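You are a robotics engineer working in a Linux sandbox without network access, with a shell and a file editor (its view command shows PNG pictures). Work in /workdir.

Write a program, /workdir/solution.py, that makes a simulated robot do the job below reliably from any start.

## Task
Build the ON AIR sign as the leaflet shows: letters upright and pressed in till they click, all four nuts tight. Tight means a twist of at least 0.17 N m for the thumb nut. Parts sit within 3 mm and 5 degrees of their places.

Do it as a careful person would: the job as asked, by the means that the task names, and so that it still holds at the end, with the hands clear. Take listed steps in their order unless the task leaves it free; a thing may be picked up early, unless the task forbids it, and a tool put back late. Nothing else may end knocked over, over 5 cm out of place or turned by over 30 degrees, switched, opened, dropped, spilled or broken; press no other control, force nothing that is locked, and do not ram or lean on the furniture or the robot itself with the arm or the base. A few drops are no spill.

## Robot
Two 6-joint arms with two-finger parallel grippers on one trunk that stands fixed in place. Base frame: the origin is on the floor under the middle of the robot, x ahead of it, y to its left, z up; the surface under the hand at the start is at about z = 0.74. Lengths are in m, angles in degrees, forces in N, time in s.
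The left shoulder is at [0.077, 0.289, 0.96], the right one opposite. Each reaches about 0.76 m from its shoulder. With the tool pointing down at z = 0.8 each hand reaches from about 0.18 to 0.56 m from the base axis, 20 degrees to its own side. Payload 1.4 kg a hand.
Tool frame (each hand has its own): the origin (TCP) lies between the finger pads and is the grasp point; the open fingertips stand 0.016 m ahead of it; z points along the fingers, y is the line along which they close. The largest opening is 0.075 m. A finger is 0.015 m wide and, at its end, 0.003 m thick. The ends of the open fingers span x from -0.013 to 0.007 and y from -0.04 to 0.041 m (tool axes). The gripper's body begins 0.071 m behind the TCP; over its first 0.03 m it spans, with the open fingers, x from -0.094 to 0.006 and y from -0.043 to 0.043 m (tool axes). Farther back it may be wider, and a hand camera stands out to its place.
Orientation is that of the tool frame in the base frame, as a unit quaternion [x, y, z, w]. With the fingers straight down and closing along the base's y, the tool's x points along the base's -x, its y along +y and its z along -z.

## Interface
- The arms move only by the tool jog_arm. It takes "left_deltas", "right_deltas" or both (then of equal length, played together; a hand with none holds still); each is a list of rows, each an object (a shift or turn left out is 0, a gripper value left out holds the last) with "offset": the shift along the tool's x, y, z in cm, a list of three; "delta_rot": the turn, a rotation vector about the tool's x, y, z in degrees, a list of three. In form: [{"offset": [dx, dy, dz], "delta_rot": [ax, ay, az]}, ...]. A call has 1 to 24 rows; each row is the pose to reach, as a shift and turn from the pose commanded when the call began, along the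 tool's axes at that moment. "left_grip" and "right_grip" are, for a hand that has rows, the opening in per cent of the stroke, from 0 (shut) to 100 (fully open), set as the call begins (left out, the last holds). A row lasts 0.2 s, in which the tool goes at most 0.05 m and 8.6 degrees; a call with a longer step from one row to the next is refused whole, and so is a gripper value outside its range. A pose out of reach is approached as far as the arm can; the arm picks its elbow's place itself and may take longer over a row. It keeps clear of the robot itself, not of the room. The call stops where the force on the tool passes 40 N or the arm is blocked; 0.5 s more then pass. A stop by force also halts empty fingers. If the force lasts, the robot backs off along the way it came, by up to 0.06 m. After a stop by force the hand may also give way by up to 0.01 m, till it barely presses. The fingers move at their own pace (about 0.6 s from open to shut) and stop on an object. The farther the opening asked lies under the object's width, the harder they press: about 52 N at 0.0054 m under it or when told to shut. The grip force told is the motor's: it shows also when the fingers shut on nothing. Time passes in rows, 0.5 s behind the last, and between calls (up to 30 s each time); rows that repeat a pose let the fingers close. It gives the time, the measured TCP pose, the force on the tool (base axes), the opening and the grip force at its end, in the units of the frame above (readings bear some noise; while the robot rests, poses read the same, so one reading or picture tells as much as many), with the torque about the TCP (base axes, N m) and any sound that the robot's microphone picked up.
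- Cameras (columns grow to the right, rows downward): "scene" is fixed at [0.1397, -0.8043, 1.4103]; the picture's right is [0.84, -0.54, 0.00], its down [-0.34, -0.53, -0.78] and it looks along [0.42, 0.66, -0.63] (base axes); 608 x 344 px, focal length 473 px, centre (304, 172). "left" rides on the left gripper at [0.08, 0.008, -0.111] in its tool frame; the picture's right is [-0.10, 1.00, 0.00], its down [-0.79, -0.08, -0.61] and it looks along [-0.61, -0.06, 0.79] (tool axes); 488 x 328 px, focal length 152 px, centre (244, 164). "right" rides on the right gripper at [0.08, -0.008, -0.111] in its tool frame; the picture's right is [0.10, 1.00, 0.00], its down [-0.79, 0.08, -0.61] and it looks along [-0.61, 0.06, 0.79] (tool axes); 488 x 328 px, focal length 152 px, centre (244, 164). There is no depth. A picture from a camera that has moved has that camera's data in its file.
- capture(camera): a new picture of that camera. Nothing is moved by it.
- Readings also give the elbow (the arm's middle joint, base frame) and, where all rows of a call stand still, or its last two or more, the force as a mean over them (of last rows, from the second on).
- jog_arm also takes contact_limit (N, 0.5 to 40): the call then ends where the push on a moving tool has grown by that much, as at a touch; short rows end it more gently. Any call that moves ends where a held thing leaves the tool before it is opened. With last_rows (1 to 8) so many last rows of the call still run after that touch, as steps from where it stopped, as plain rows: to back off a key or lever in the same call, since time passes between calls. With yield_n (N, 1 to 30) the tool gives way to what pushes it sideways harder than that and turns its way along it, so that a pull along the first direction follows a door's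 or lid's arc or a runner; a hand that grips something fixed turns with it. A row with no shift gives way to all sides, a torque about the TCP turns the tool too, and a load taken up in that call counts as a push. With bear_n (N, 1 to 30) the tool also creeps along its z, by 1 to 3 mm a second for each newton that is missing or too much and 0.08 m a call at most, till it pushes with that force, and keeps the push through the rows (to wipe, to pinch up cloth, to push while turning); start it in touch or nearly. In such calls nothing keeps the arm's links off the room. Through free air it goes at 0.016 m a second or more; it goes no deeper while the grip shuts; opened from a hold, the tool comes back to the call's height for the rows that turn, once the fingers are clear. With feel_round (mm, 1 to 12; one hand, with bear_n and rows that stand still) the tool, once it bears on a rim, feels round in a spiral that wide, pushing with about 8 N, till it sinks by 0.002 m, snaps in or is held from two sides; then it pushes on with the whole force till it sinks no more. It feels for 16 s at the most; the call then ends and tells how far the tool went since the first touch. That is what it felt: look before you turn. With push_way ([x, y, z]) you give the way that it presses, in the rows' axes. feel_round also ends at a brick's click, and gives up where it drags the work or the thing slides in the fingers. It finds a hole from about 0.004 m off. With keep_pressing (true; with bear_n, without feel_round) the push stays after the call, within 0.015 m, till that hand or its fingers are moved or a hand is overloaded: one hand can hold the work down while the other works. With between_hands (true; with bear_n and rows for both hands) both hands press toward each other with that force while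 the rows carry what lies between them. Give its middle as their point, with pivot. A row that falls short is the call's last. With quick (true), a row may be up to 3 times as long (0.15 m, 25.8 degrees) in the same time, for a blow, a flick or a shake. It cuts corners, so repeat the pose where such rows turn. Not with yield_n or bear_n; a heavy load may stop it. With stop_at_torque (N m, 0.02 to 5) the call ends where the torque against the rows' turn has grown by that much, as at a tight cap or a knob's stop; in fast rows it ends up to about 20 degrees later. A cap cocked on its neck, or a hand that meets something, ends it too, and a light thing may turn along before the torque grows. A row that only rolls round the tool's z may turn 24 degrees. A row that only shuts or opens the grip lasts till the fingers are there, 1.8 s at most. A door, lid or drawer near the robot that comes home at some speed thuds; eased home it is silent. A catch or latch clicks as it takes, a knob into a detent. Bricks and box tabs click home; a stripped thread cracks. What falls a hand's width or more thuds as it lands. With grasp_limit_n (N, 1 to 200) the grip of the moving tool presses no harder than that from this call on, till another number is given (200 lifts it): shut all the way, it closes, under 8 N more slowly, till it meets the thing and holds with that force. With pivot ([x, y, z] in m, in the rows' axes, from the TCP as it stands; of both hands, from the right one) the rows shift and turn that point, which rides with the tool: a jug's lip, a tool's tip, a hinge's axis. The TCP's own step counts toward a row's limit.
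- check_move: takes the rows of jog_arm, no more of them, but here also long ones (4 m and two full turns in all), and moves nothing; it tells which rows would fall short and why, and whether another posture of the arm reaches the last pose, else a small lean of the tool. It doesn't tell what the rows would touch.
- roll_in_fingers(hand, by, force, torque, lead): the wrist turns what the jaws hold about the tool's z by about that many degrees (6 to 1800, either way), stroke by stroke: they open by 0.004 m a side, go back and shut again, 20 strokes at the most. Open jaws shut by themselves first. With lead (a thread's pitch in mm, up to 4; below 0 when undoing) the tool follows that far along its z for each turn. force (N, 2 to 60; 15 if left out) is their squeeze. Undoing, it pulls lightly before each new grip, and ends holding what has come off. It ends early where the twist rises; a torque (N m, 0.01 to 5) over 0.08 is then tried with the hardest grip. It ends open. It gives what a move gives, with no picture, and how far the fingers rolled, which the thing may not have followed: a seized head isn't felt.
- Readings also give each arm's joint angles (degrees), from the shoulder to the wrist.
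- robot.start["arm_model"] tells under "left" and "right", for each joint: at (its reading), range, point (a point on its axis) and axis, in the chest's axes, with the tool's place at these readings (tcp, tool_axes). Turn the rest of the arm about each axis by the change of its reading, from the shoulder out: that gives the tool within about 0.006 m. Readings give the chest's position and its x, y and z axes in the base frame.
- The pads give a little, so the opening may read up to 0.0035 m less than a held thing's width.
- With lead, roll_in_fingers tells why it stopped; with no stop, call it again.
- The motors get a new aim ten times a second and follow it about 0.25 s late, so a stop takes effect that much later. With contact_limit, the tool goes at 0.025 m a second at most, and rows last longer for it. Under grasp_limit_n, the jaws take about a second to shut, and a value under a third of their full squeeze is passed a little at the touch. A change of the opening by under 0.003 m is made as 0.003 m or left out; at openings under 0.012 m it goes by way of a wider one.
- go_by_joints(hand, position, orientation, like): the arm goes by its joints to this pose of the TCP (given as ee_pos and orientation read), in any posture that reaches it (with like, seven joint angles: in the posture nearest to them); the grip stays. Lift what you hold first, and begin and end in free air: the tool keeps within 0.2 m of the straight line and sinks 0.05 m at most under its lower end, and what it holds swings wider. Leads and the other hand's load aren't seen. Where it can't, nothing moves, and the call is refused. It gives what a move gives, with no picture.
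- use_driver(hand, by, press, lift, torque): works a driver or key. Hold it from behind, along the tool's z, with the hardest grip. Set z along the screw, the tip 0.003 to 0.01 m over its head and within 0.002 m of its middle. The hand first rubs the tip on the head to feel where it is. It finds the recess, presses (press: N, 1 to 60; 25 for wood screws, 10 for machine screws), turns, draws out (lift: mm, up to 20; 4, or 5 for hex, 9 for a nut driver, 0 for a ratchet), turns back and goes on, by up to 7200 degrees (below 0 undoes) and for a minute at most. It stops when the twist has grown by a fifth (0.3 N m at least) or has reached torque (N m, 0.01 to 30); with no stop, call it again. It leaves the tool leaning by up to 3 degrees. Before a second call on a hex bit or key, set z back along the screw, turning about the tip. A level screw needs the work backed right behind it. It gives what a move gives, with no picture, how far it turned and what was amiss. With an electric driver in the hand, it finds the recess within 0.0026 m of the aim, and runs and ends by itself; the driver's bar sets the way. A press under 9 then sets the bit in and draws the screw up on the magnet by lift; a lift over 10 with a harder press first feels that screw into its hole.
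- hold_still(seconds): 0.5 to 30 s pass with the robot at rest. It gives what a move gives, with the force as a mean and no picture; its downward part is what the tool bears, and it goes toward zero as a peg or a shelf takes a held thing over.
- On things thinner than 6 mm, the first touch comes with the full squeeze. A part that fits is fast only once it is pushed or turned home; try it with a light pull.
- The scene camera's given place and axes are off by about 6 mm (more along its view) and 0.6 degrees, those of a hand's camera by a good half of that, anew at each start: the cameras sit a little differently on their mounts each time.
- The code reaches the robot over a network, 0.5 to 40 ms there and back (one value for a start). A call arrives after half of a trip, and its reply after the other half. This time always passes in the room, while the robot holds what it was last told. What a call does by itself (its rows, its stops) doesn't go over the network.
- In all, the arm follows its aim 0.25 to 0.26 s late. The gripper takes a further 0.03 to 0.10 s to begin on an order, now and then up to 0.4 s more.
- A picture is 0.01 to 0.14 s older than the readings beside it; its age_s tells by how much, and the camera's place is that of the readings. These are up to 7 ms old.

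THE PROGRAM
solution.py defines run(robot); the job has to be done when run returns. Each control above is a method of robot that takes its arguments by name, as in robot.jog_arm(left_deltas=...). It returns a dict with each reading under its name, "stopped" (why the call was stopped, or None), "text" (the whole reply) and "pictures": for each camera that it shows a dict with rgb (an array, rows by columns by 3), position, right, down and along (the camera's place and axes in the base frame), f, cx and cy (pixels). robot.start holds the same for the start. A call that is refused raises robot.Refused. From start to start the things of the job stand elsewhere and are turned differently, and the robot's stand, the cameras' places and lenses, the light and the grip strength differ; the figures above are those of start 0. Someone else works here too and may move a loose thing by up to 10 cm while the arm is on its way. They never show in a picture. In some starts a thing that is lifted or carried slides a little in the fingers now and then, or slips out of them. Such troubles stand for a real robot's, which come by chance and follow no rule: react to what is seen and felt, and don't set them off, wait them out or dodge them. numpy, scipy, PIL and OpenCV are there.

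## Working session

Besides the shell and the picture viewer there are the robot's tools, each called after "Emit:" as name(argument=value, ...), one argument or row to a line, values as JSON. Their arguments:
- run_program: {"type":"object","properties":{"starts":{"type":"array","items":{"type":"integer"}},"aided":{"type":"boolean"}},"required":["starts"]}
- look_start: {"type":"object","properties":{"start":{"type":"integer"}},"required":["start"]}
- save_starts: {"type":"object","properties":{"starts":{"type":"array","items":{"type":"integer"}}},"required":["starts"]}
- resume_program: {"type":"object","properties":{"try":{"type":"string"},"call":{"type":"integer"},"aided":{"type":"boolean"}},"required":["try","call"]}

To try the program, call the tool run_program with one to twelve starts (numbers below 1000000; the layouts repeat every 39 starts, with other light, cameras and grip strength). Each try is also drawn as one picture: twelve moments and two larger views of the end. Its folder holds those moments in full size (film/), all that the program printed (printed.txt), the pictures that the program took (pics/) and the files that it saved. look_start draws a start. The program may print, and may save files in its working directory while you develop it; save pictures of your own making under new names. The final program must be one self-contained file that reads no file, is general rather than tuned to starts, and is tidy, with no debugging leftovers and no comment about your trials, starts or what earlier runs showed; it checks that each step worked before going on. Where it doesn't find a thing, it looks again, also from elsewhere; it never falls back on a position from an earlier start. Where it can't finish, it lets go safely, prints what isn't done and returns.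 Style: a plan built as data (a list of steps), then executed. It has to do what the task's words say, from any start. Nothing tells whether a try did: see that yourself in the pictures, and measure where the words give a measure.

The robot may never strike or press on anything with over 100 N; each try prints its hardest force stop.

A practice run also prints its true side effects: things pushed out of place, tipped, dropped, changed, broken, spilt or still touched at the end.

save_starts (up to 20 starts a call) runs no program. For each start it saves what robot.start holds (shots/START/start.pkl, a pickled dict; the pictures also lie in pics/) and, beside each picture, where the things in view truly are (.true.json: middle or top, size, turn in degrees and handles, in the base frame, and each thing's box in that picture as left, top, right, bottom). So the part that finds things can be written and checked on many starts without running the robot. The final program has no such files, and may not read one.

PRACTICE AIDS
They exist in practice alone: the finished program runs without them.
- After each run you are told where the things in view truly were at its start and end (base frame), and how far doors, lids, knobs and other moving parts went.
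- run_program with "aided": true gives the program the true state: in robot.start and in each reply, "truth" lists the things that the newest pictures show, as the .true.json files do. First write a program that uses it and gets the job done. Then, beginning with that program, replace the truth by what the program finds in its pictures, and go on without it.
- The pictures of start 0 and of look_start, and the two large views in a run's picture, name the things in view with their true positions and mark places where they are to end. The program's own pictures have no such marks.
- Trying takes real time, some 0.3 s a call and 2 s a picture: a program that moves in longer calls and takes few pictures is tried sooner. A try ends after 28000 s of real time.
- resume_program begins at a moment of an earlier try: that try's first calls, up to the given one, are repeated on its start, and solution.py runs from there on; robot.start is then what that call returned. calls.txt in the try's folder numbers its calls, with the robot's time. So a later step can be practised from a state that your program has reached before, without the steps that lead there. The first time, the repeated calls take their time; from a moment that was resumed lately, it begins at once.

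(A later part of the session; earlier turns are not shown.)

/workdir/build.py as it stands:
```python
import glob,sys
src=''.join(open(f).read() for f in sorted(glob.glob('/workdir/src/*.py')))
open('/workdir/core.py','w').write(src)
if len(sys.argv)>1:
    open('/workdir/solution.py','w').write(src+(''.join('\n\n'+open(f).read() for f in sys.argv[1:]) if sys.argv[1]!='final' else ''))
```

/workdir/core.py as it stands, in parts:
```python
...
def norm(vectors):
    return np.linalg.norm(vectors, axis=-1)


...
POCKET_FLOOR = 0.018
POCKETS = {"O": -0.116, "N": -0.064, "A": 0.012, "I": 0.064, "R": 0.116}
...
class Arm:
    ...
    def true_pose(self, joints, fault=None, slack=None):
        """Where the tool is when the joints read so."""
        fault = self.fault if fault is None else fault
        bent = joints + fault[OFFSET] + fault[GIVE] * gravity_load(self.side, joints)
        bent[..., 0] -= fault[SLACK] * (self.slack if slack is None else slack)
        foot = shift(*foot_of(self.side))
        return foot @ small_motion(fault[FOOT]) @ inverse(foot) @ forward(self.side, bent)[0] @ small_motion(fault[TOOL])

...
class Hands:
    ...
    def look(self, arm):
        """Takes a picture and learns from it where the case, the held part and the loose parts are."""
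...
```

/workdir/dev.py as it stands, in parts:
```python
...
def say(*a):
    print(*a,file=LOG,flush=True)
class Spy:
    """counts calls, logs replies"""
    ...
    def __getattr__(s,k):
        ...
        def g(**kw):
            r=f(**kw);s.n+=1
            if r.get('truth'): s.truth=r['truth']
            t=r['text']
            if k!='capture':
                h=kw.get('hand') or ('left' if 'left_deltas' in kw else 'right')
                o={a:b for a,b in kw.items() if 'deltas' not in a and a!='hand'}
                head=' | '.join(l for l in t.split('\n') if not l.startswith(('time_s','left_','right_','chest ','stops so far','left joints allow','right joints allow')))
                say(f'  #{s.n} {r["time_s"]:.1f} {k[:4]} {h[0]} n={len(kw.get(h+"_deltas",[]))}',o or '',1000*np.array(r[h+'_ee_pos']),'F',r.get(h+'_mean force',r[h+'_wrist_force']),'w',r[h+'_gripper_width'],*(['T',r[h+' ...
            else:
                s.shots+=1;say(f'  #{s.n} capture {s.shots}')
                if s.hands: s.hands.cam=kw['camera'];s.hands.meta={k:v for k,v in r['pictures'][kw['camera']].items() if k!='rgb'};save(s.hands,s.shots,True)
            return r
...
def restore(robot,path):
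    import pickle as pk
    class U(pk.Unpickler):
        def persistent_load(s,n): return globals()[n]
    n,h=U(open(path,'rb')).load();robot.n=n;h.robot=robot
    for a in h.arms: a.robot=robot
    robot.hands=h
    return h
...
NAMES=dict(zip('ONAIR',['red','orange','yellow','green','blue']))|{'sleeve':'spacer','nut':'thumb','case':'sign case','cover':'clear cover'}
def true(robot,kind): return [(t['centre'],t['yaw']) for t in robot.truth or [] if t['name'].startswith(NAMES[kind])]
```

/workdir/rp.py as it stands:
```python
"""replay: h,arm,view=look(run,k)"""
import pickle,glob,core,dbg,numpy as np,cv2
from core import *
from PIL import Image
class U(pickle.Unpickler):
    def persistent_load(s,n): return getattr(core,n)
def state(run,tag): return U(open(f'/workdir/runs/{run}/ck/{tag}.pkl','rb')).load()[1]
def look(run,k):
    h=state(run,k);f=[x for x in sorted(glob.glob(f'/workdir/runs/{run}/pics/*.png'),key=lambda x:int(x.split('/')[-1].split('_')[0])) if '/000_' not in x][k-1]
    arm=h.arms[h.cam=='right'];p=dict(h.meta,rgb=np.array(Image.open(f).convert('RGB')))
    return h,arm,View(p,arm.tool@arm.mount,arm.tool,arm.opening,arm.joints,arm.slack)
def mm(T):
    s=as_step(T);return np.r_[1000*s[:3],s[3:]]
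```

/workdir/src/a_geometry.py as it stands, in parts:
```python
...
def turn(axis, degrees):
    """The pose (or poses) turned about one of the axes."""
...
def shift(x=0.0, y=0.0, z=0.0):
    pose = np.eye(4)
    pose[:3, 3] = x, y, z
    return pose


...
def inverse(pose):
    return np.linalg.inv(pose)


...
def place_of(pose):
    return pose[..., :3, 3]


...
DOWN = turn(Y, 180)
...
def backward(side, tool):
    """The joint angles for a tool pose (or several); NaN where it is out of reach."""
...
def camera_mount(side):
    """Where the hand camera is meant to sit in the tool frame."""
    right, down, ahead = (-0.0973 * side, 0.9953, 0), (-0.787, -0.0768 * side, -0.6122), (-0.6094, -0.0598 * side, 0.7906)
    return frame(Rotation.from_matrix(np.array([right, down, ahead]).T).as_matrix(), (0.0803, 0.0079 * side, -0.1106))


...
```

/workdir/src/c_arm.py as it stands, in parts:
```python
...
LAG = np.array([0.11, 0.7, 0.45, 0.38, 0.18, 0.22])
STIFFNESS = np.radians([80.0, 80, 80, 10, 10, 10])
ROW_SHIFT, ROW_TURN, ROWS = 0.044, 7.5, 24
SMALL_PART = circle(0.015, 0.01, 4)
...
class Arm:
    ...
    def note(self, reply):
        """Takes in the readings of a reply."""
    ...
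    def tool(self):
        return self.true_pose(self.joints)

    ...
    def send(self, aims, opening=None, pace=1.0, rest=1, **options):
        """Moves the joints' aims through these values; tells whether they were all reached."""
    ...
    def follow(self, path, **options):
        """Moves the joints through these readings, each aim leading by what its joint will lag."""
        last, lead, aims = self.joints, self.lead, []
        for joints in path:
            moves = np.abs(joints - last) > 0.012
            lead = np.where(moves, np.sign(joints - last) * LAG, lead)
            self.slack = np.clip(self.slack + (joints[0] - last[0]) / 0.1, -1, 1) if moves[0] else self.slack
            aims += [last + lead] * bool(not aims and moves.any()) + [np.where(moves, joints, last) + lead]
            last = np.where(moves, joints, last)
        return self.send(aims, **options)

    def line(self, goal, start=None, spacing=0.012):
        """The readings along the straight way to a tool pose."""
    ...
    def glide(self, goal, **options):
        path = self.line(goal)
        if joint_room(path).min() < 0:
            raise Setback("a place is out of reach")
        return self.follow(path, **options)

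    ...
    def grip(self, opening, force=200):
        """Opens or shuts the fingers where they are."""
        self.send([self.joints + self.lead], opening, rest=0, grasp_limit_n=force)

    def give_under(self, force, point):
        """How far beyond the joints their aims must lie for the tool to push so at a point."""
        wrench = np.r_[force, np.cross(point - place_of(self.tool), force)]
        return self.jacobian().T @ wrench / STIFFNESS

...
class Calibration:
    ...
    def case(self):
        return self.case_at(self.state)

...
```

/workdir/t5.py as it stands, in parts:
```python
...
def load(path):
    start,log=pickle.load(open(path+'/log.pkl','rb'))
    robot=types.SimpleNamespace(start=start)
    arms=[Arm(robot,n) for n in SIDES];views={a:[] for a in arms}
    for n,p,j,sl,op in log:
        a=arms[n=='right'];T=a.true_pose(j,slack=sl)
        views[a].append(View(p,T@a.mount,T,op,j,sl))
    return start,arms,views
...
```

Emit:
resume_program(
  try="021_start4",
  call=57,
)

```text
start 4: the program ran to its end; ended at 143 s after 29 calls; force stops 1, the hardest at 40 N; side effects: none; picture: runs/022_start4/film.png
truly, at the start (base frame, m): sign case middle [0.37, 0.048, 0.768], turned -90.0 degrees; spacer sleeve middle [0.57, -0.164, 0.75], turned -127.0 degrees; spacer sleeve middle [0.24, -0.082, 0.75], turned -135.0 degrees; spacer sleeve middle [0.554, -0.11, 0.75], turned 138.0 degrees; spacer sleeve middle [0.489, -0.334, 0.75], turned -36.0 degrees; clear cover middle [0.481, 0.023, 0.802], turned -88.0 degrees; red letter tile middle [0.284, 0.444, 0.749], turned 63.0 degrees; orange letter tile middle [0.226, 0.134, 0.749], turned -59.0 degrees; yellow letter tile middle [0.584, 0.132, 0.749], turned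 50.0 degrees; green letter tile middle [0.401, 0.443, 0.749], turned -87.0 degrees; blue letter tile middle [0.274, 0.284, 0.749], turned 135.0 degrees; thumb nut middle [0.466, -0.208, 0.747], turned -131.0 degrees; thumb nut middle [0.609, -0.118, 0.747], turned -109.0 degrees; thumb nut middle [0.302, -0.238, 0.747], turned 102.0 degrees; thumb nut middle [0.388, -0.248, 0.747], turned 20.0 degrees; cover stand middle [0.481, 0.023, 0.752], turned -88.0 degrees
truly, at the end (base frame, m): sign case middle [0.37, 0.048, 0.768], turned -90.0 degrees; spacer sleeve middle [0.57, -0.164, 0.75], turned -127.0 degrees; spacer sleeve middle [0.24, -0.082, 0.75], turned -135.0 degrees; spacer sleeve middle [0.554, -0.11, 0.75], turned 138.0 degrees; spacer sleeve middle [0.489, -0.334, 0.75], turned -36.0 degrees; clear cover middle [0.481, 0.023, 0.802], turned -88.0 degrees; red letter tile middle [0.355, 0.164, 0.769], turned 91.0 degrees; orange letter tile middle [0.226, 0.134, 0.749], turned -59.0 degrees; yellow letter tile middle [0.584, 0.132, 0.749], turned 50.0 degrees; green letter tile middle [0.401, 0.443, 0.749], turned -87.0 degrees; blue letter tile middle [0.274, 0.284, 0.749], turned 135.0 degrees; thumb nut middle [0.466, -0.208, 0.747], turned -131.0 degrees; thumb nut middle [0.609, -0.118, 0.747], turned -109.0 degrees; thumb nut middle [0.302, -0.238, 0.747], turned 102.0 degrees; thumb nut middle [0.388, -0.248, 0.747], turned 20.0 degrees; cover stand middle [0.481, 0.023, 0.752], turned -88.0 degrees
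```

```bash
cd /workdir && cat runs/022_start4/log.txt | cut -c1-420
```

```text
  #58 94.7 jog_ l n=4  [366.  160.1 797.8] F [0.0, -1.3, -1.1] w 0.0412 
  #59 95.8 jog_ l n=3  [367.5 160.3 785.9] F [0.4, -1.0, 0.6] w 0.0412 
pre 0 0 [-0.01  0.24  6.66 -0.1   0.04 -0.06] [-0.13  0.66  0.16  0.06  0.18  0.26]
  #60 97.1 jog_ l n=4  [367.1 160.1 781.4] F [0.34, -0.01, 6.03] w 0.0412 
down [-0.16  0.63  2.16 -0.1   0.04 -0.06] [-0.17  1.56  0.42 -1.1   0.18  0.22]
  #61 114.0 jog_ l n=1 {'bear_n': 8, 'feel_round': 4, 'push_way': [np.float64(-0.006486763827783821), np.float64(-0.0006661053434857478), np.float64(0.9999787388733391)]} [366.7 157.1 778.8] F [0.32, 0.53, 8.84] w 0.0412 the left tool went since the first touch: [0.0006, -0.0008, -0.0026]
felt [-2.81  0.82 -0.5  -0.9  -0.43 -0.08]
  #62 115.3 jog_ l n=4  [360.9 158.8 786.1] F [-0.8, 0.0, -0.5] w 0.0412 
  #63 116.4 jog_ l n=3  [361.8 158.8 779.7] F [0.0, 0.2, 4.2] w 0.0412 
pre 0 0 [-1.3   6.07  0.46  0.55 -0.1  -0.29] [-0.64 -1.31 -0.75  0.86  0.31 -0.46]
  #64 117.8 jog_ l n=4  [362.1 158.7 778.5] F [-2.85, 1.98, 11.25] w 0.0412 
down [-1.48  5.91 -0.72  1.12  0.   -0.28] [-0.48  0.9  -0.41 -1.68  0.63 -0.3 ]
  #65 119.1 jog_ l n=4  [360.5 159.8 783. ] F [-0.5, 0.0, -1.5] w 0.0412 
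  #66 120.2 jog_ l n=3  [365.3 158.4 779.5] F [-1.3, 0.8, 0.6] w 0.0412 
pre 0.002 0 [-1.81  2.59  0.26  0.56  0.01 -0.17] [-0.55 -1.56 -1.25  0.75  0.42 -0.48]
  #67 121.5 jog_ l n=4  [365.7 158.4 778.7] F [-2.59, 1.96, 10.77] w 0.0412 
down [-1.81  2.32 -0.53  1.12 -0.11 -0.28] [-0.48  0.62  0.14 -2.    0.52 -0.3 ]
  #68 122.8 jog_ l n=4  [364.5 160.  784.4] F [1.2, -0.6, 0.0] w 0.0412 
  #69 123.9 jog_ l n=3  [363.1 159.9 779.6] F [0.7, -0.5, 3.4] w 0.0412 
pre 0 0.002 [-0.38  4.89  0.39  1.01  0.13 -0.16] [-0.51 -1.87  0.13  0.2   0.7  -0.44]
  #70 125.2 jog_ l n=4  [362.7 159.6 778.2] F [-2.05, 0.81, 11.28] w 0.0412 
down [-0.66  5.31 -1.01  1.12  0.12 -0.16] [-0.55  0.74  0.7  -1.69  0.74 -0.48]
  #71 126.5 jog_ l n=4  [358.  158.3 782.3] F [0.9, 0.1, -2.0] w 0.0412 
  #72 127.6 jog_ l n=3  [360.2 157.4 779.6] F [-1.6, 1.1, 1.6] w 0.0412 
pre -0.002 -0.002 [-1.66  7.32  0.37  1.1  -0.23 -0.09] [-0.24 -1.83 -0.89  0.05  0.41 -0.3 ]
  #73 128.9 jog_ l n=4  [359.7 157.4 778.1] F [-1.15, 1.69, 11.56] w 0.0412 
down [-2.61  8.32 -1.14  1.21 -0.24 -0.28] [-0.29  0.81  0.51 -1.8   0.45 -0.3 ]
  #74 130.2 jog_ l n=4  [363.4 157.5 786.4] F [-0.5, 0.2, -0.2] w 0.0412 
  #75 131.3 jog_ l n=3  [368.3 155.  784. ] F [-0.9, 0.3, 4.6] w 0.0412 
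pre 0.003 -0.003 [-5.32 -0.37  4.73  0.46  0.23 -0.28] [-0.42 -1.18 -0.62 -0.07  0.59 -0.24]
  #76 132.6 jog_ l n=4  [366.9 154.9 781.2] F [-0.99, 1.26, 12.29] w 0.0412 
down [-5.43  1.1   1.94  0.8   0.34 -0.16] [-0.39  1.27  0.67 -1.79  0.82 -0.33]
  #77 133.7 jog_ l n=3  [366.1 154.2 779.6] F [-0.02, 1.12, 16.81] w 0.0412 
F 10 True [-6.1   1.96  0.34  1.02  0.33 -0.28]
  #78 134.8 jog_ l n=3  [366.  154.2 779.1] F [-0.15, 1.28, 22.37] w 0.0412 
F 15 True [-6.05  2.05 -0.16  1.01  0.22 -0.39]
  #79 135.9 jog_ l n=3  [365.9 154.2 778.5] F [0.01, 1.11, 27.08] w 0.0412 
F 20 True [-6.    2.16 -0.76  1.12  0.1  -0.39]
  #80 137.0 jog_ l n=3  [364.4 154.8 776.4] F [-0.31, 1.23, 30.51] w 0.0412 
F 25 True [-5.3   3.71 -2.85  1.44 -0.13 -0.39]
  #81 138.1 jog_ l n=3  [362.  155.5 773.4] F [-0.19, 1.32, 33.52] w 0.0412 
F 30 True [-4.48  6.18 -5.84  1.88 -0.37 -0.39]
  #82 139.2 jog_ l n=3  [362.  155.7 771.2] F [-1.03, 1.17, 36.42] w 0.0414 
F 35 True [-4.27  6.2  -8.03  1.99 -0.37 -0.27]
  #83 140.1 jog_ l n=3  [354.6 157.5 776.6] F [-0.7, -0.3, 2.3] w 0.0412 stopped in row 2 (left hand): the force on the tool passed its limit at 40 N (the readings are from after the stop); the commanded pose is now the measured one
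F 40 False [-2.52 13.99 -2.56  3.76 -0.4  -0.26]
  #84 141.0 jog_ l n=2  [355.8 157.9 776.7] F [-1.3, 0.8, 2.5] w 0.0412 
  #85 141.9 jog_ l n=1 {'grasp_limit_n': 200, 'left_grip': 62.66666666666667} [357.1 159.2 777.2] F [-0.27, 0.62, 2.98] w 0.0472 
  #86 143.4 jog_ l n=5  [363.1 158.1 800. ] F [-0.1, -0.2, -0.4] w 0.0472 
```

```bash
cd /workdir && grep -n "CASE\b\|CASE_TOP =\|POCKET_FLOOR =\|PADS =" src/a_geometry.py; python3 - <<'E'
from rp import *
for run in('019_start4','021_start4'):
    h=state(run,'survey');a=h.arms[0]
    for p in [(.37,.16,.78),(.225,.122,.763),(.28,.447,.763)]:
        T=shift(*p)@turn(Z,-90)@DOWN
        print(run,p,mm(a.true_pose(backward(1,T))@inverse(T))[3:],1000*(place_of(a.true_pose(backward(1,T)))-p))
    print(a.fault[:13],a.fault[13:19]*[1e3,1e3,1e3,1,1,1],mm(inverse(camera_mount(1))@a.mount),place_of(h.bench.case))
E
```

```text
123:CASE_TOP = 0.022
124:CASE = box_corners((-0.180, -0.054, 0.0043), (0.180, 0.054, CASE_TOP))
125:POCKET_FLOOR = 0.018
127:PADS = np.array([(x, y, 0.0181) for x in (-0.00836, 0.00836) for y in (-0.0132, 0.0132)])
019_start4 (0.37, 0.16, 0.78) [0.86 0.95 2.4 ] [ 2.84  5.59 -3.55]
019_start4 (0.225, 0.122, 0.763) [1.51 0.47 2.4 ] [ 4.99  7.94 -4.04]
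019_start4 (0.28, 0.447, 0.763) [-1.05  0.39  2.38] [ 4.51 -1.7  -3.48]
[-0.22  0.48 -0.14  1.21 -0.57  2.28 -0.    0.05  0.04  0.85  1.38 -0.    0.15] [ 8.54  2.24 -4.36  0.16 -1.08  0.  ] [-0.35  0.6   8.02 -0.09 -0.07  0.  ] [0.37 0.05 0.74]
021_start4 (0.37, 0.16, 0.78) [0.94 0.82 2.55] [ 3.97  4.14 -0.32]
021_start4 (0.225, 0.122, 0.763) [1.64 0.34 2.56] [ 6.03  6.16 -2.42]
021_start4 (0.28, 0.447, 0.763) [-1.06  0.48  2.53] [ 5.97 -1.89 -2.49]
[-0.11  0.45 -0.65  2.13 -0.45  2.46  0.    0.02  0.02  1.64  1.27  0.    0.14] [ 7.97  1.82 -6.22  0.08 -1.29  0.  ] [-0.35  0.6   8.02 -0.08 -0.07  0.  ] [0.37 0.05 0.74]
```

```bash
cd /workdir && python3 - <<'E'
p='src/c_arm.py';s=open(p).read()
s=s.replace('''        return self.send(aims, **options)

''','''        done = self.send(aims, **options)
        if done and norm(self.force) < FREE_FORCE:
            self.lead = lead.clip(-LAG, LAG)
        return done

''').replace("ROW_SHIFT, ROW_TURN,","FREE_FORCE = 3.5\nROW_SHIFT, ROW_TURN,")
s=s.replace('''    def give_under(''','''    def bear(self, force, **options):
        """Lets the tool creep straight down until it pushes with a force."""
        options[self.name + "_deltas"] = [{}]
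        self.note(self.robot.jog_arm(bear_n=force, push_way=(-self.tool[2, :3]).tolist(), **options))
        self.lead = self.give_under(-self.force, place_of(self.tool))

    def give_under(''')
open(p,'w').write(s)
s=open('dev.py').read()
s=s.replace("and a!='hand'}","and a not in('hand','push_way')}").replace("def true(robot,kind): return [(t['centre'],t['yaw'])","def true(robot,kind): return [(t['centre'],t['yaw'],t['tilt'],t['foot_top_z'])")
open('dev.py','w').write(s)
E
cat > x2.py <<'E'
def run(robot):
    robot=Spy(robot);h=restore(robot,'/workdir/runs/021_start4/ck/aboveO.pkl');b=h.bench;arm=h.arms[0]
    seat=shift(POCKETS['O'],0,POCKET_FLOOR)@turn(Z,180)
    off=lambda:mm(inverse(b.case@seat)@arm.tool@arm.load.pose)
    p0=arm.load.pose
    def see():
        v,c=h.look(arm);say('   SEE',mm(inverse((b.case if c is None else c)@seat)@arm.tool@arm.load.pose),'inhand',mm(inverse(p0)@arm.load.pose),true(robot,'O'))
    for dx,dy in [(0,0),(.002,0),(0,.002),(-.002,-.002)]:
        G=shift(dx,dy)@b.case@seat@inverse(arm.load.pose)
        arm.glide(shift(z=.025)@G);arm.glide(shift(z=.016)@G);arm.glide(shift(z=.008)@G);say('pre',dx,dy,off(),arm.lead)
        arm.glide(shift(z=-.002)@G,rest=2);say('down',off(),arm.lead);see()
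        if off()[2]>1.5:
            arm.bear(8,feel_round=4);say('felt',off(),arm.lead);see()
    arm.glide(arm.tool);arm.grip(.047);arm.load=None;arm.glide(shift(z=0.03)@arm.tool);arm.grip(0)
    G=b.case@seat@shift(z=.019)@DOWN@shift(z=-.016)
    arm.glide(shift(z=.008)@G);arm.glide(shift(z=-.002)@G)
    q=arm.joints
    for F in (10,15,20,25,30,35,38,41):
            ok=arm.send([q+arm.give_under(np.array([0,0,-F]),place_of(arm.tool))],rest=2)
            if not ok or 'click' in arm.reply['text']: break
    arm.send([q]);arm.glide(shift(z=0.03)@arm.tool);h.look(arm);say(true(robot,'O'))
E
python3 build.py dev.py x2.py
```

```text
(no output)
```

Emit:
resume_program(
  try="021_start4",
  call=57,
  aided=true,
)

```text
start 4: the program ran to its end; ended at 168 s after 41 calls; force stops 0; side effects: none; picture: runs/023_start4/film.png
truly, at the start (base frame, m): sign case middle [0.37, 0.048, 0.768], turned -90.0 degrees; spacer sleeve middle [0.57, -0.164, 0.75], turned -127.0 degrees; spacer sleeve middle [0.24, -0.082, 0.75], turned -135.0 degrees; spacer sleeve middle [0.554, -0.11, 0.75], turned 138.0 degrees; spacer sleeve middle [0.489, -0.334, 0.75], turned -36.0 degrees; clear cover middle [0.481, 0.023, 0.802], turned -88.0 degrees; red letter tile middle [0.284, 0.444, 0.749], turned 63.0 degrees; orange letter tile middle [0.226, 0.134, 0.749], turned -59.0 degrees; yellow letter tile middle [0.584, 0.132, 0.749], turned 50.0 degrees; green letter tile middle [0.401, 0.443, 0.749], turned -87.0 degrees; blue letter tile middle [0.274, 0.284, 0.749], turned 135.0 degrees; thumb nut middle [0.466, -0.208, 0.747], turned -131.0 degrees; thumb nut middle [0.609, -0.118, 0.747], turned -109.0 degrees; thumb nut middle [0.302, -0.238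, 0.747], turned 102.0 degrees; thumb nut middle [0.388, -0.248, 0.747], turned 20.0 degrees; cover stand middle [0.481, 0.023, 0.752], turned -88.0 degrees
truly, at the end (base frame, m): sign case middle [0.37, 0.048, 0.768], turned -89.0 degrees; spacer sleeve middle [0.57, -0.164, 0.75], turned -127.0 degrees; spacer sleeve middle [0.24, -0.082, 0.75], turned -135.0 degrees; spacer sleeve middle [0.554, -0.11, 0.75], turned 138.0 degrees; spacer sleeve middle [0.489, -0.334, 0.75], turned -36.0 degrees; clear cover middle [0.481, 0.023, 0.802], turned -88.0 degrees; red letter tile middle [0.365, 0.164, 0.768], turned 91.0 degrees; orange letter tile middle [0.226, 0.134, 0.749], turned -59.0 degrees; yellow letter tile middle [0.584, 0.132, 0.749], turned 50.0 degrees; blue letter tile middle [0.274, 0.284, 0.749], turned 135.0 degrees; thumb nut middle [0.466, -0.208, 0.747], turned -131.0 degrees; thumb nut middle [0.609, -0.118, 0.747], turned -109.0 degrees; thumb nut middle [0.302, -0.238, 0.747], turned 102.0 degrees; thumb nut middle [0.388, -0.248, 0.747], turned 20.0 degrees; cover stand middle [0.481, 0.023, 0.752], turned -88.0 degrees
```

```bash
cd /workdir && cat runs/023_start4/log.txt | grep -v capture | cut -c1-320
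```

```text
  #58 94.7 jog_ l n=4  [366.5 160.2 803.7] F [-0.1, -1.3, -1.1] w 0.0412 
  #59 95.8 jog_ l n=3  [368.8 159.8 794.6] F [0.3, -0.9, 0.6] w 0.0412 
  #60 96.9 jog_ l n=3  [367.1 160.8 786.9] F [0.5, -0.5, 1.5] w 0.0412 
pre 0 0 [ 0.5   0.71  7.66  0.23 -0.08 -0.17] [-0.11  0.7   0.45 -0.38  0.18 -0.22]
  #61 98.2 jog_ l n=4  [368.5 159.3 778.5] F [0.09, -0.11, 2.82] w 0.0412 
down [-0.79 -0.92 -0.75 -0.43  0.15  0.08] [ 0.11  0.7   0.45 -0.38  0.18  0.22]
   SEE [-0.15 -1.03 -0.27 -0.43  0.05  0.09] inhand [-0.02 -0.17 -0.07 -0.09  0.02 -0.06] [([0.368, 0.164, 0.767], 91.0, 0, [0.757, 0.776])]
  #63 99.8 jog_ l n=5  [369.  160.6 803.4] F [0.5, -0.1, -1.9] w 0.0412 
  #64 100.9 jog_ l n=3  [369.7 159.9 794.8] F [-0.1, 0.1, 0.8] w 0.0412 
  #65 102.0 jog_ l n=3  [369.3 160.8 787.4] F [0.1, 0.2, 0.2] w 0.0412 
pre 0.002 0 [ 0.8  -1.69  8.24  0.16 -0.31  0.02] [-0.11  0.7   0.45 -0.38  0.18 -0.22]
  #66 103.3 jog_ l n=4  [368.9 160.1 778.1] F [0.03, -0.11, 4.85] w 0.0412 
down [-0.   -1.3  -1.05 -0.04  0.26 -0.09] [-0.04  1.04  0.12 -0.25  0.05 -0.06]
   SEE [ 0.01 -0.92 -0.29 -0.25  0.24 -0.07] inhand [-0.01 -0.21 -0.08 -0.32  0.05 -0.11] [([0.368, 0.164, 0.767], 91.0, 0, [0.757, 0.776])]
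  #68 104.9 jog_ l n=5  [367.1 161.8 804.9] F [-0.1, 0.0, -0.5] w 0.0412 
  #69 106.0 jog_ l n=3  [368.9 161.9 794.6] F [-0.1, 0.3, -0.1] w 0.0412 
  #70 107.1 jog_ l n=3  [365.6 162.5 785.7] F [0.9, 0.0, 0.0] w 0.0412 
pre 0 0.002 [2.72 2.03 6.73 0.38 0.05 0.17] [ 0.11  0.7   0.45 -0.38  0.18  0.22]
  #71 108.4 jog_ l n=4  [365.8 162.2 782.1] F [-2.02, 0.54, 3.95] w 0.0412 
down [ 3.11  1.55  3.15  0.49 -0.07  0.17] [ 0.15  1.28  0.77 -1.79  0.3  -0.23]
   SEE [ 2.57  2.37  3.66  0.08 -0.1   0.07] inhand [-0.   -0.19 -0.04 -0.72  0.07 -0.16] [([0.365, 0.166, 0.771], 91.0, 1, [0.761, 0.78])]
  #73 125.4 jog_ l n=1 {'bear_n': 8, 'feel_round': 4} [366.4 164.1 781.5] F [-0.93, -0.13, 8.73] w 0.0412 the left tool went since the first touch: [0.0001, 0.0008, 0.0003]
felt [ 4.47  1.18  2.72 -0.31  0.89 -0.91] [-0.12  1.86  0.78 -3.09  1.29 -0.09]
   SEE [ 2.85  1.89  3.92  0.16  1.01 -1.  ] inhand [-0.04 -0.44 -0.16 -0.31  0.05 -0.14] [([0.365, 0.167, 0.771], 90.0, 1, [0.761, 0.782])]
  #75 126.8 jog_ l n=4  [362.8 160.9 802.1] F [0.5, 0.0, -1.6] w 0.0412 
  #76 127.9 jog_ l n=3  [364.7 157.7 793.5] F [-0.4, -0.1, 0.7] w 0.0412 
  #77 129.0 jog_ l n=3  [364.7 157.9 786.4] F [-0.5, -0.6, -0.2] w 0.0412 
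pre -0.002 -0.002 [-1.44  2.67  7.62 -0.04  0.04  0.01] [ 0.11  0.7   0.45 -0.38  0.18 -0.22]
  #78 130.3 jog_ l n=4  [365.3 156.9 781.1] F [-0.16, 1.34, 4.02] w 0.0412 
down [-2.38  2.05  2.33 -0.15  0.04  0.12] [ 0.06  1.4   0.49 -0.96  0.16  0.04]
   SEE [-1.48  2.    2.77  0.26  0.01  0.29] inhand [-0.   -0.32 -0.16  0.12  0.05 -0.11] [([0.365, 0.162, 0.77], 91.0, 1, [0.76, 0.78])]
  #80 147.3 jog_ l n=1 {'bear_n': 8, 'feel_round': 4} [364.9 156.4 778.5] F [0.84, 1.91, 8.71] w 0.0412 the left tool went since the first touch: [0.0003, 0.0007, -0.0025]
felt [-1.93  1.9  -0.27 -1.79 -1.22  0.72] [ 0.5   1.98  1.04 -1.59 -1.41  0.52]
   SEE [-0.08 -0.11 -0.15  1.4  -1.44  0.92] inhand [ 0.03 -1.13 -0.57  3.36  0.06 -0.12] [([0.366, 0.163, 0.769], 92.0, 7, [0.756, 0.782])]
  #82 148.3 jog_ l n=2  [365.  156.4 778.5] F [-0.88, 2.91, 8.46] w 0.0412 
  #83 149.2 jog_ l n=1 {'grasp_limit_n': 200, 'left_grip': 62.66666666666667} [364.5 153.9 776.7] F [0.18, 2.31, 6.88] w 0.0475 
  #84 150.7 jog_ l n=5  [362.3 153.4 805.4] F [-1.0, 0.6, -0.1] w 0.0472 
  #85 151.8 jog_ l n=1 {'grasp_limit_n': 200, 'left_grip': 0.0} [361.6 152.7 805.9] F [0.02, 0.09, -0.97] w 0.0 
  #86 155.7 jog_ l n=17  [366.9 156.2 799.2] F [0.0, -0.4, -1.0] w 0.0 
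  #87 156.8 jog_ l n=3  [367.4 158.7 789.9] F [0.4, -0.8, 2.7] w 0.0 
  #88 157.9 jog_ l n=3  [366.  159.  788.9] F [-0.43, -0.46, 8.92] w 0.0 
  #89 159.0 jog_ l n=3  [365.4 159.4 788.3] F [0.07, -0.71, 13.18] w 0.0 
  #90 160.1 jog_ l n=3  [364.9 158.6 787.3] F [0.83, -1.0, 18.97] w 0.0 
  #91 161.2 jog_ l n=3  [362.6 160.1 785.8] F [-0.45, -1.11, 22.18] w 0.0 
  #92 162.3 jog_ l n=3  [361.2 160.2 784. ] F [0.12, -0.99, 25.43] w 0.0 
  #93 163.4 jog_ l n=3  [359.8 160.5 781.8] F [0.39, -1.75, 28.83] w 0.0 
  #94 164.5 jog_ l n=3  [359.6 160.4 781.4] F [-0.09, -1.39, 31.37] w 0.0 
  #95 165.6 jog_ l n=3  [359.7 160.6 781. ] F [0.31, -1.92, 35.08] w 0.0 
  #96 166.9 jog_ l n=4  [365.5 157.3 789.2] F [-0.7, -1.0, -0.5] w 0.0 
  #97 168.4 jog_ l n=5  [365.  157.8 819.9] F [0.4, -0.3, -0.9] w 0.0 
[([0.365, 0.164, 0.768], 91.0, 6, [0.756, 0.78])]
```

```bash
cd /workdir && cat > x2.py <<'E'
def run(robot):
    robot=Spy(robot);h=restore(robot,'/workdir/runs/023_start4/ck/1.pkl');b=h.bench;arm=h.arms[0]
    q=arm.joints
    for F in (5,8,11,15,20,25,30,35,38,41,44):
            ok=arm.send([q+arm.give_under(np.array([0,0,-F]),place_of(arm.tool@arm.load.pose))],rest=2)
            if not ok or 'click' in arm.reply['text']: break
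    h.look(arm);say(true(robot,'O'))
    say({k:v for k,v in arm.reply.items() if k not in('text','truth','pictures')})
    arm.send([q]);arm.send([q+arm.give_under(np.array([0,0,6]),place_of(arm.tool@arm.load.pose))],rest=2);h.look(arm);say(true(robot,'O'))
E
python3 build.py dev.py x2.py
```

```text
(no output)
```

Emit:
resume_program(
  try="023_start4",
  call=5,
  aided=true,
)

```text
start 4: the program crashed; ended at 18 s after 12 calls; force stops 0; side effects: none; picture: runs/024_start4/film.png
truly, at the start (base frame, m): sign case middle [0.37, 0.048, 0.768], turned -90.0 degrees; spacer sleeve middle [0.57, -0.164, 0.75], turned -127.0 degrees; spacer sleeve middle [0.24, -0.082, 0.75], turned -135.0 degrees; spacer sleeve middle [0.554, -0.11, 0.75], turned 138.0 degrees; spacer sleeve middle [0.489, -0.334, 0.75], turned -36.0 degrees; clear cover middle [0.481, 0.023, 0.802], turned -88.0 degrees; red letter tile middle [0.284, 0.444, 0.749], turned 63.0 degrees; orange letter tile middle [0.226, 0.134, 0.749], turned -59.0 degrees; yellow letter tile middle [0.584, 0.132, 0.749], turned 50.0 degrees; green letter tile middle [0.401, 0.443, 0.749], turned -87.0 degrees; blue letter tile middle [0.274, 0.284, 0.749], turned 135.0 degrees; thumb nut middle [0.466, -0.208, 0.747], turned -131.0 degrees; thumb nut middle [0.609, -0.118, 0.747], turned -109.0 degrees; thumb nut middle [0.302, -0.238, 0.747], turned 102.0 degrees; thumb nut middle [0.388, -0.248, 0.747], turned 20.0 degrees; cover stand middle [0.481, 0.023, 0.752], turned -88.0 degrees
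truly, at the end (base frame, m): sign case middle [0.37, 0.048, 0.768], turned -90.0 degrees; spacer sleeve middle [0.57, -0.164, 0.75], turned -127.0 degrees; spacer sleeve middle [0.24, -0.082, 0.75], turned -135.0 degrees; spacer sleeve middle [0.554, -0.11, 0.75], turned 138.0 degrees; spacer sleeve middle [0.489, -0.334, 0.75], turned -36.0 degrees; clear cover middle [0.481, 0.023, 0.802], turned -88.0 degrees; red letter tile middle [0.284, 0.444, 0.749], turned 63.0 degrees; orange letter tile middle [0.226, 0.134, 0.749], turned -59.0 degrees; yellow letter tile middle [0.584, 0.132, 0.749], turned 50.0 degrees; green letter tile middle [0.401, 0.443, 0.749], turned -87.0 degrees; blue letter tile middle [0.274, 0.284, 0.749], turned 135.0 degrees; thumb nut middle [0.466, -0.208, 0.747], turned -131.0 degrees; thumb nut middle [0.609, -0.118, 0.747], turned -109.0 degrees; thumb nut middle [0.302, -0.238, 0.747], turned 102.0 degrees; thumb nut middle [0.388, -0.248, 0.747], turned 20.0 degrees; cover stand middle [0.481, 0.023, 0.752], turned -88.0 degrees
Traceback (most recent call last):
  File "solution.py", line 1384, in run
    h.look(arm);say(true(robot,'O'))
    ~~~~~~^^^^^
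  File "solution.py", line 1284, in look
    self.gauge(arm, view)
    ~~~~~~~~~~^^^^^^^^^^^
  File "solution.py", line 1293, in gauge
    raise Setback(f"the {load.kind} is not in the fingers")
<run_path>.Setback: the O is not in the fingers
```

```bash
cd /workdir && head -3 runs/023_start4/calls.txt; wc -l runs/023_start4/calls.txt; cat runs/024_start4/log.txt | grep -v capture | cut -c1-1020
```

```text
1 1.9 s jog_arm
2 3.0 s jog_arm
3 4.1 s jog_arm
98 runs/023_start4/calls.txt
  #63 7.2 jog_ l n=3  [454.2 443.3 920.6] F [-0.68, 0.2, 0.37] w 0.075 
  #64 8.2 jog_ l n=3  [442.5 439.8 911. ] F [0.39, 0.12, 0.71] w 0.075 
  #65 9.3 jog_ l n=3  [440.4 439.6 906.8] F [0.36, -0.2, 0.63] w 0.075 
  #66 10.4 jog_ l n=3  [434.6 438.7 895.6] F [-0.31, 0.1, 0.38] w 0.075 
  #67 11.6 jog_ l n=3  [430.7 437.4 886. ] F [0.5, 0.2, 0.44] w 0.075 
  #68 12.7 jog_ l n=3  [427.6 438.  878.8] F [0.53, -0.01, 0.64] w 0.075 
  #69 13.8 jog_ l n=3  [422.5 436.8 868.3] F [0.27, -0.21, 0.49] w 0.075 
  #70 14.9 jog_ l n=3  [422.4 437.3 859.8] F [0.06, 0.05, 0.78] w 0.075 
  #71 16.0 jog_ l n=3  [418.4 437.5 853.8] F [-0.22, -0.12, 0.63] w 0.075 
  #72 17.1 jog_ l n=3  [419.2 438.  849.2] F [0.19, -0.04, 0.73] w 0.075 
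  #73 18.2 jog_ l n=3  [413.7 437.1 841.4] F [0.0, -0.05, 0.48] w 0.075 
```

Emit:
resume_program(
  try="023_start4",
  call=62,
  aided=true,
)

```text
start 4: the program ran to its end; ended at 113 s after 15 calls; force stops 0; side effects: ns o is still touched; picture: runs/025_start4/film.png
truly, at the start (base frame, m): sign case middle [0.37, 0.048, 0.768], turned -90.0 degrees; spacer sleeve middle [0.57, -0.164, 0.75], turned -127.0 degrees; spacer sleeve middle [0.24, -0.082, 0.75], turned -135.0 degrees; spacer sleeve middle [0.554, -0.11, 0.75], turned 138.0 degrees; spacer sleeve middle [0.489, -0.334, 0.75], turned -36.0 degrees; clear cover middle [0.481, 0.023, 0.802], turned -88.0 degrees; red letter tile middle [0.284, 0.444, 0.749], turned 63.0 degrees; orange letter tile middle [0.226, 0.134, 0.749], turned -59.0 degrees; yellow letter tile middle [0.584, 0.132, 0.749], turned 50.0 degrees; green letter tile middle [0.401, 0.443, 0.749], turned -87.0 degrees; blue letter tile middle [0.274, 0.284, 0.749], turned 135.0 degrees; thumb nut middle [0.466, -0.208, 0.747], turned -131.0 degrees; thumb nut middle [0.609, -0.118, 0.747], turned -109.0 degrees; thumb nut middle [0.302, -0.238, 0.747], turned 102.0 degrees; thumb nut middle [0.388, -0.248, 0.747], turned 20.0 degrees; cover stand middle [0.481, 0.023, 0.752], turned -88.0 degrees
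truly, at the end (base frame, m): sign case middle [0.37, 0.048, 0.769], turned -90.0 degrees; spacer sleeve middle [0.57, -0.164, 0.75], turned -127.0 degrees; spacer sleeve middle [0.24, -0.082, 0.75], turned -135.0 degrees; spacer sleeve middle [0.554, -0.11, 0.75], turned 138.0 degrees; spacer sleeve middle [0.489, -0.334, 0.75], turned -36.0 degrees; clear cover middle [0.481, 0.023, 0.802], turned -88.0 degrees; red letter tile middle [0.369, 0.164, 0.766], turned 91.0 degrees; orange letter tile middle [0.226, 0.134, 0.749], turned -59.0 degrees; yellow letter tile middle [0.584, 0.132, 0.749], turned 50.0 degrees; green letter tile middle [0.401, 0.443, 0.749], turned -87.0 degrees; blue letter tile middle [0.274, 0.284, 0.749], turned 135.0 degrees; thumb nut middle [0.466, -0.208, 0.747], turned -131.0 degrees; thumb nut middle [0.609, -0.118, 0.747], turned -109.0 degrees; thumb nut middle [0.302, -0.238, 0.747], turned 102.0 degrees; thumb nut middle [0.388, -0.248, 0.747], turned 20.0 degrees; cover stand middle [0.481, 0.023, 0.752], turned -88.0 degrees
```

```bash
cd /workdir && cat runs/025_start4/log.txt | grep -v capture | cut -c1-1020
```

```text
  #63 99.4 jog_ l n=3  [368.7 159.5 778.1] F [-0.75, 0.61, 3.91] w 0.0412 
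  #64 100.5 jog_ l n=3  [369.  159.7 777.7] F [-0.4, 0.22, 7.75] w 0.0412 
  #65 101.6 jog_ l n=3  [368.9 159.6 777.4] F [-0.52, 0.32, 9.51] w 0.0412 
  #66 102.7 jog_ l n=3  [368.6 159.3 777. ] F [0.45, -0.24, 13.94] w 0.0412 
  #67 103.8 jog_ l n=3  [369.  160.  775.4] F [0.52, -0.36, 17.79] w 0.0412 heard: snap
  #68 104.9 jog_ l n=3  [368.9 160.3 774.9] F [0.59, -0.53, 22.62] w 0.0412 
  #69 106.0 jog_ l n=3  [368.3 160.1 774.3] F [0.63, 0.16, 27.04] w 0.0412 
  #70 107.1 jog_ l n=3  [365.6 161.  771.7] F [-0.06, 0.09, 30.54] w 0.0412 
  #71 108.2 jog_ l n=3  [365.  161.5 769.9] F [-1.27, 0.41, 32.02] w 0.0412 
  #72 109.3 jog_ l n=3  [364.7 161.4 769. ] F [0.48, -0.37, 34.57] w 0.0412 
  #73 110.4 jog_ l n=3  [364.7 161.6 768.5] F [0.24, -0.4, 37.03] w 0.0412 
[([0.369, 0.164, 0.766], 91.0, 0, [0.756, 0.775])]
{'stopped': None, 'time_s': 110.4, 'left_ee_pos': [0.3647, 0.1616, 0.7685], 'left_orientation': [0.013, 1.0, 0.001, 0.003], 'left_wrist_force': [0.0, -0.9, 37.3], 'left_mean force': [0.24, -0.4, 37.03], 'left_ft_torque': [-0.07, -0.04, -0.02], 'left_gripper_width': 0.0412, 'left_grip_force': 27.7, 'left_joint angles': [21.9, 37.3, 0.0, 106.0, 36.4, 90.2, 20.4], 'left_elbow': [0.2269, 0.2331, 1.17], 'right_ee_pos': [0.2749, -0.4262, 0.9275], 'right_orientation': [-0.016, 1.0, -0.021, 0.009], 'right_wrist_force': [0.4, -0.2, 0.5], 'right_mean force': [0.75, -0.33, 0.2], 'right_ft_torque': [-0.03, 0.02, 0.02], 'right_gripper_width': 0.075, 'right_grip_force': 0.1, 'right_joint angles': [-24.8, 2.8, 0.0, 113.6, 61.6, 91.7, -26.7], 'right_elbow': [0.09, -0.314, 1.224], "left joints allow a turn about the tool's z of": [140.0, -100.0], 'chest position': [-0.0004, -0.0001, 0.96], 'chest axes': [[1.0, 0.0, 0.0005], [0.0, 1.0, 0.0002], [-0.0005, -0.0002, 1.0]]}
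  #75 112.0 jog_ l n=3  [369.  159.4 777.1] F [0.3, -0.5, -0.3] w 0.0412 
  #76 113.1 jog_ l n=3  [368.5 159.3 778.1] F [0.42, -0.44, -5.32] w 0.0412 
[([0.369, 0.164, 0.766], 91.0, 0, [0.756, 0.775])]
```

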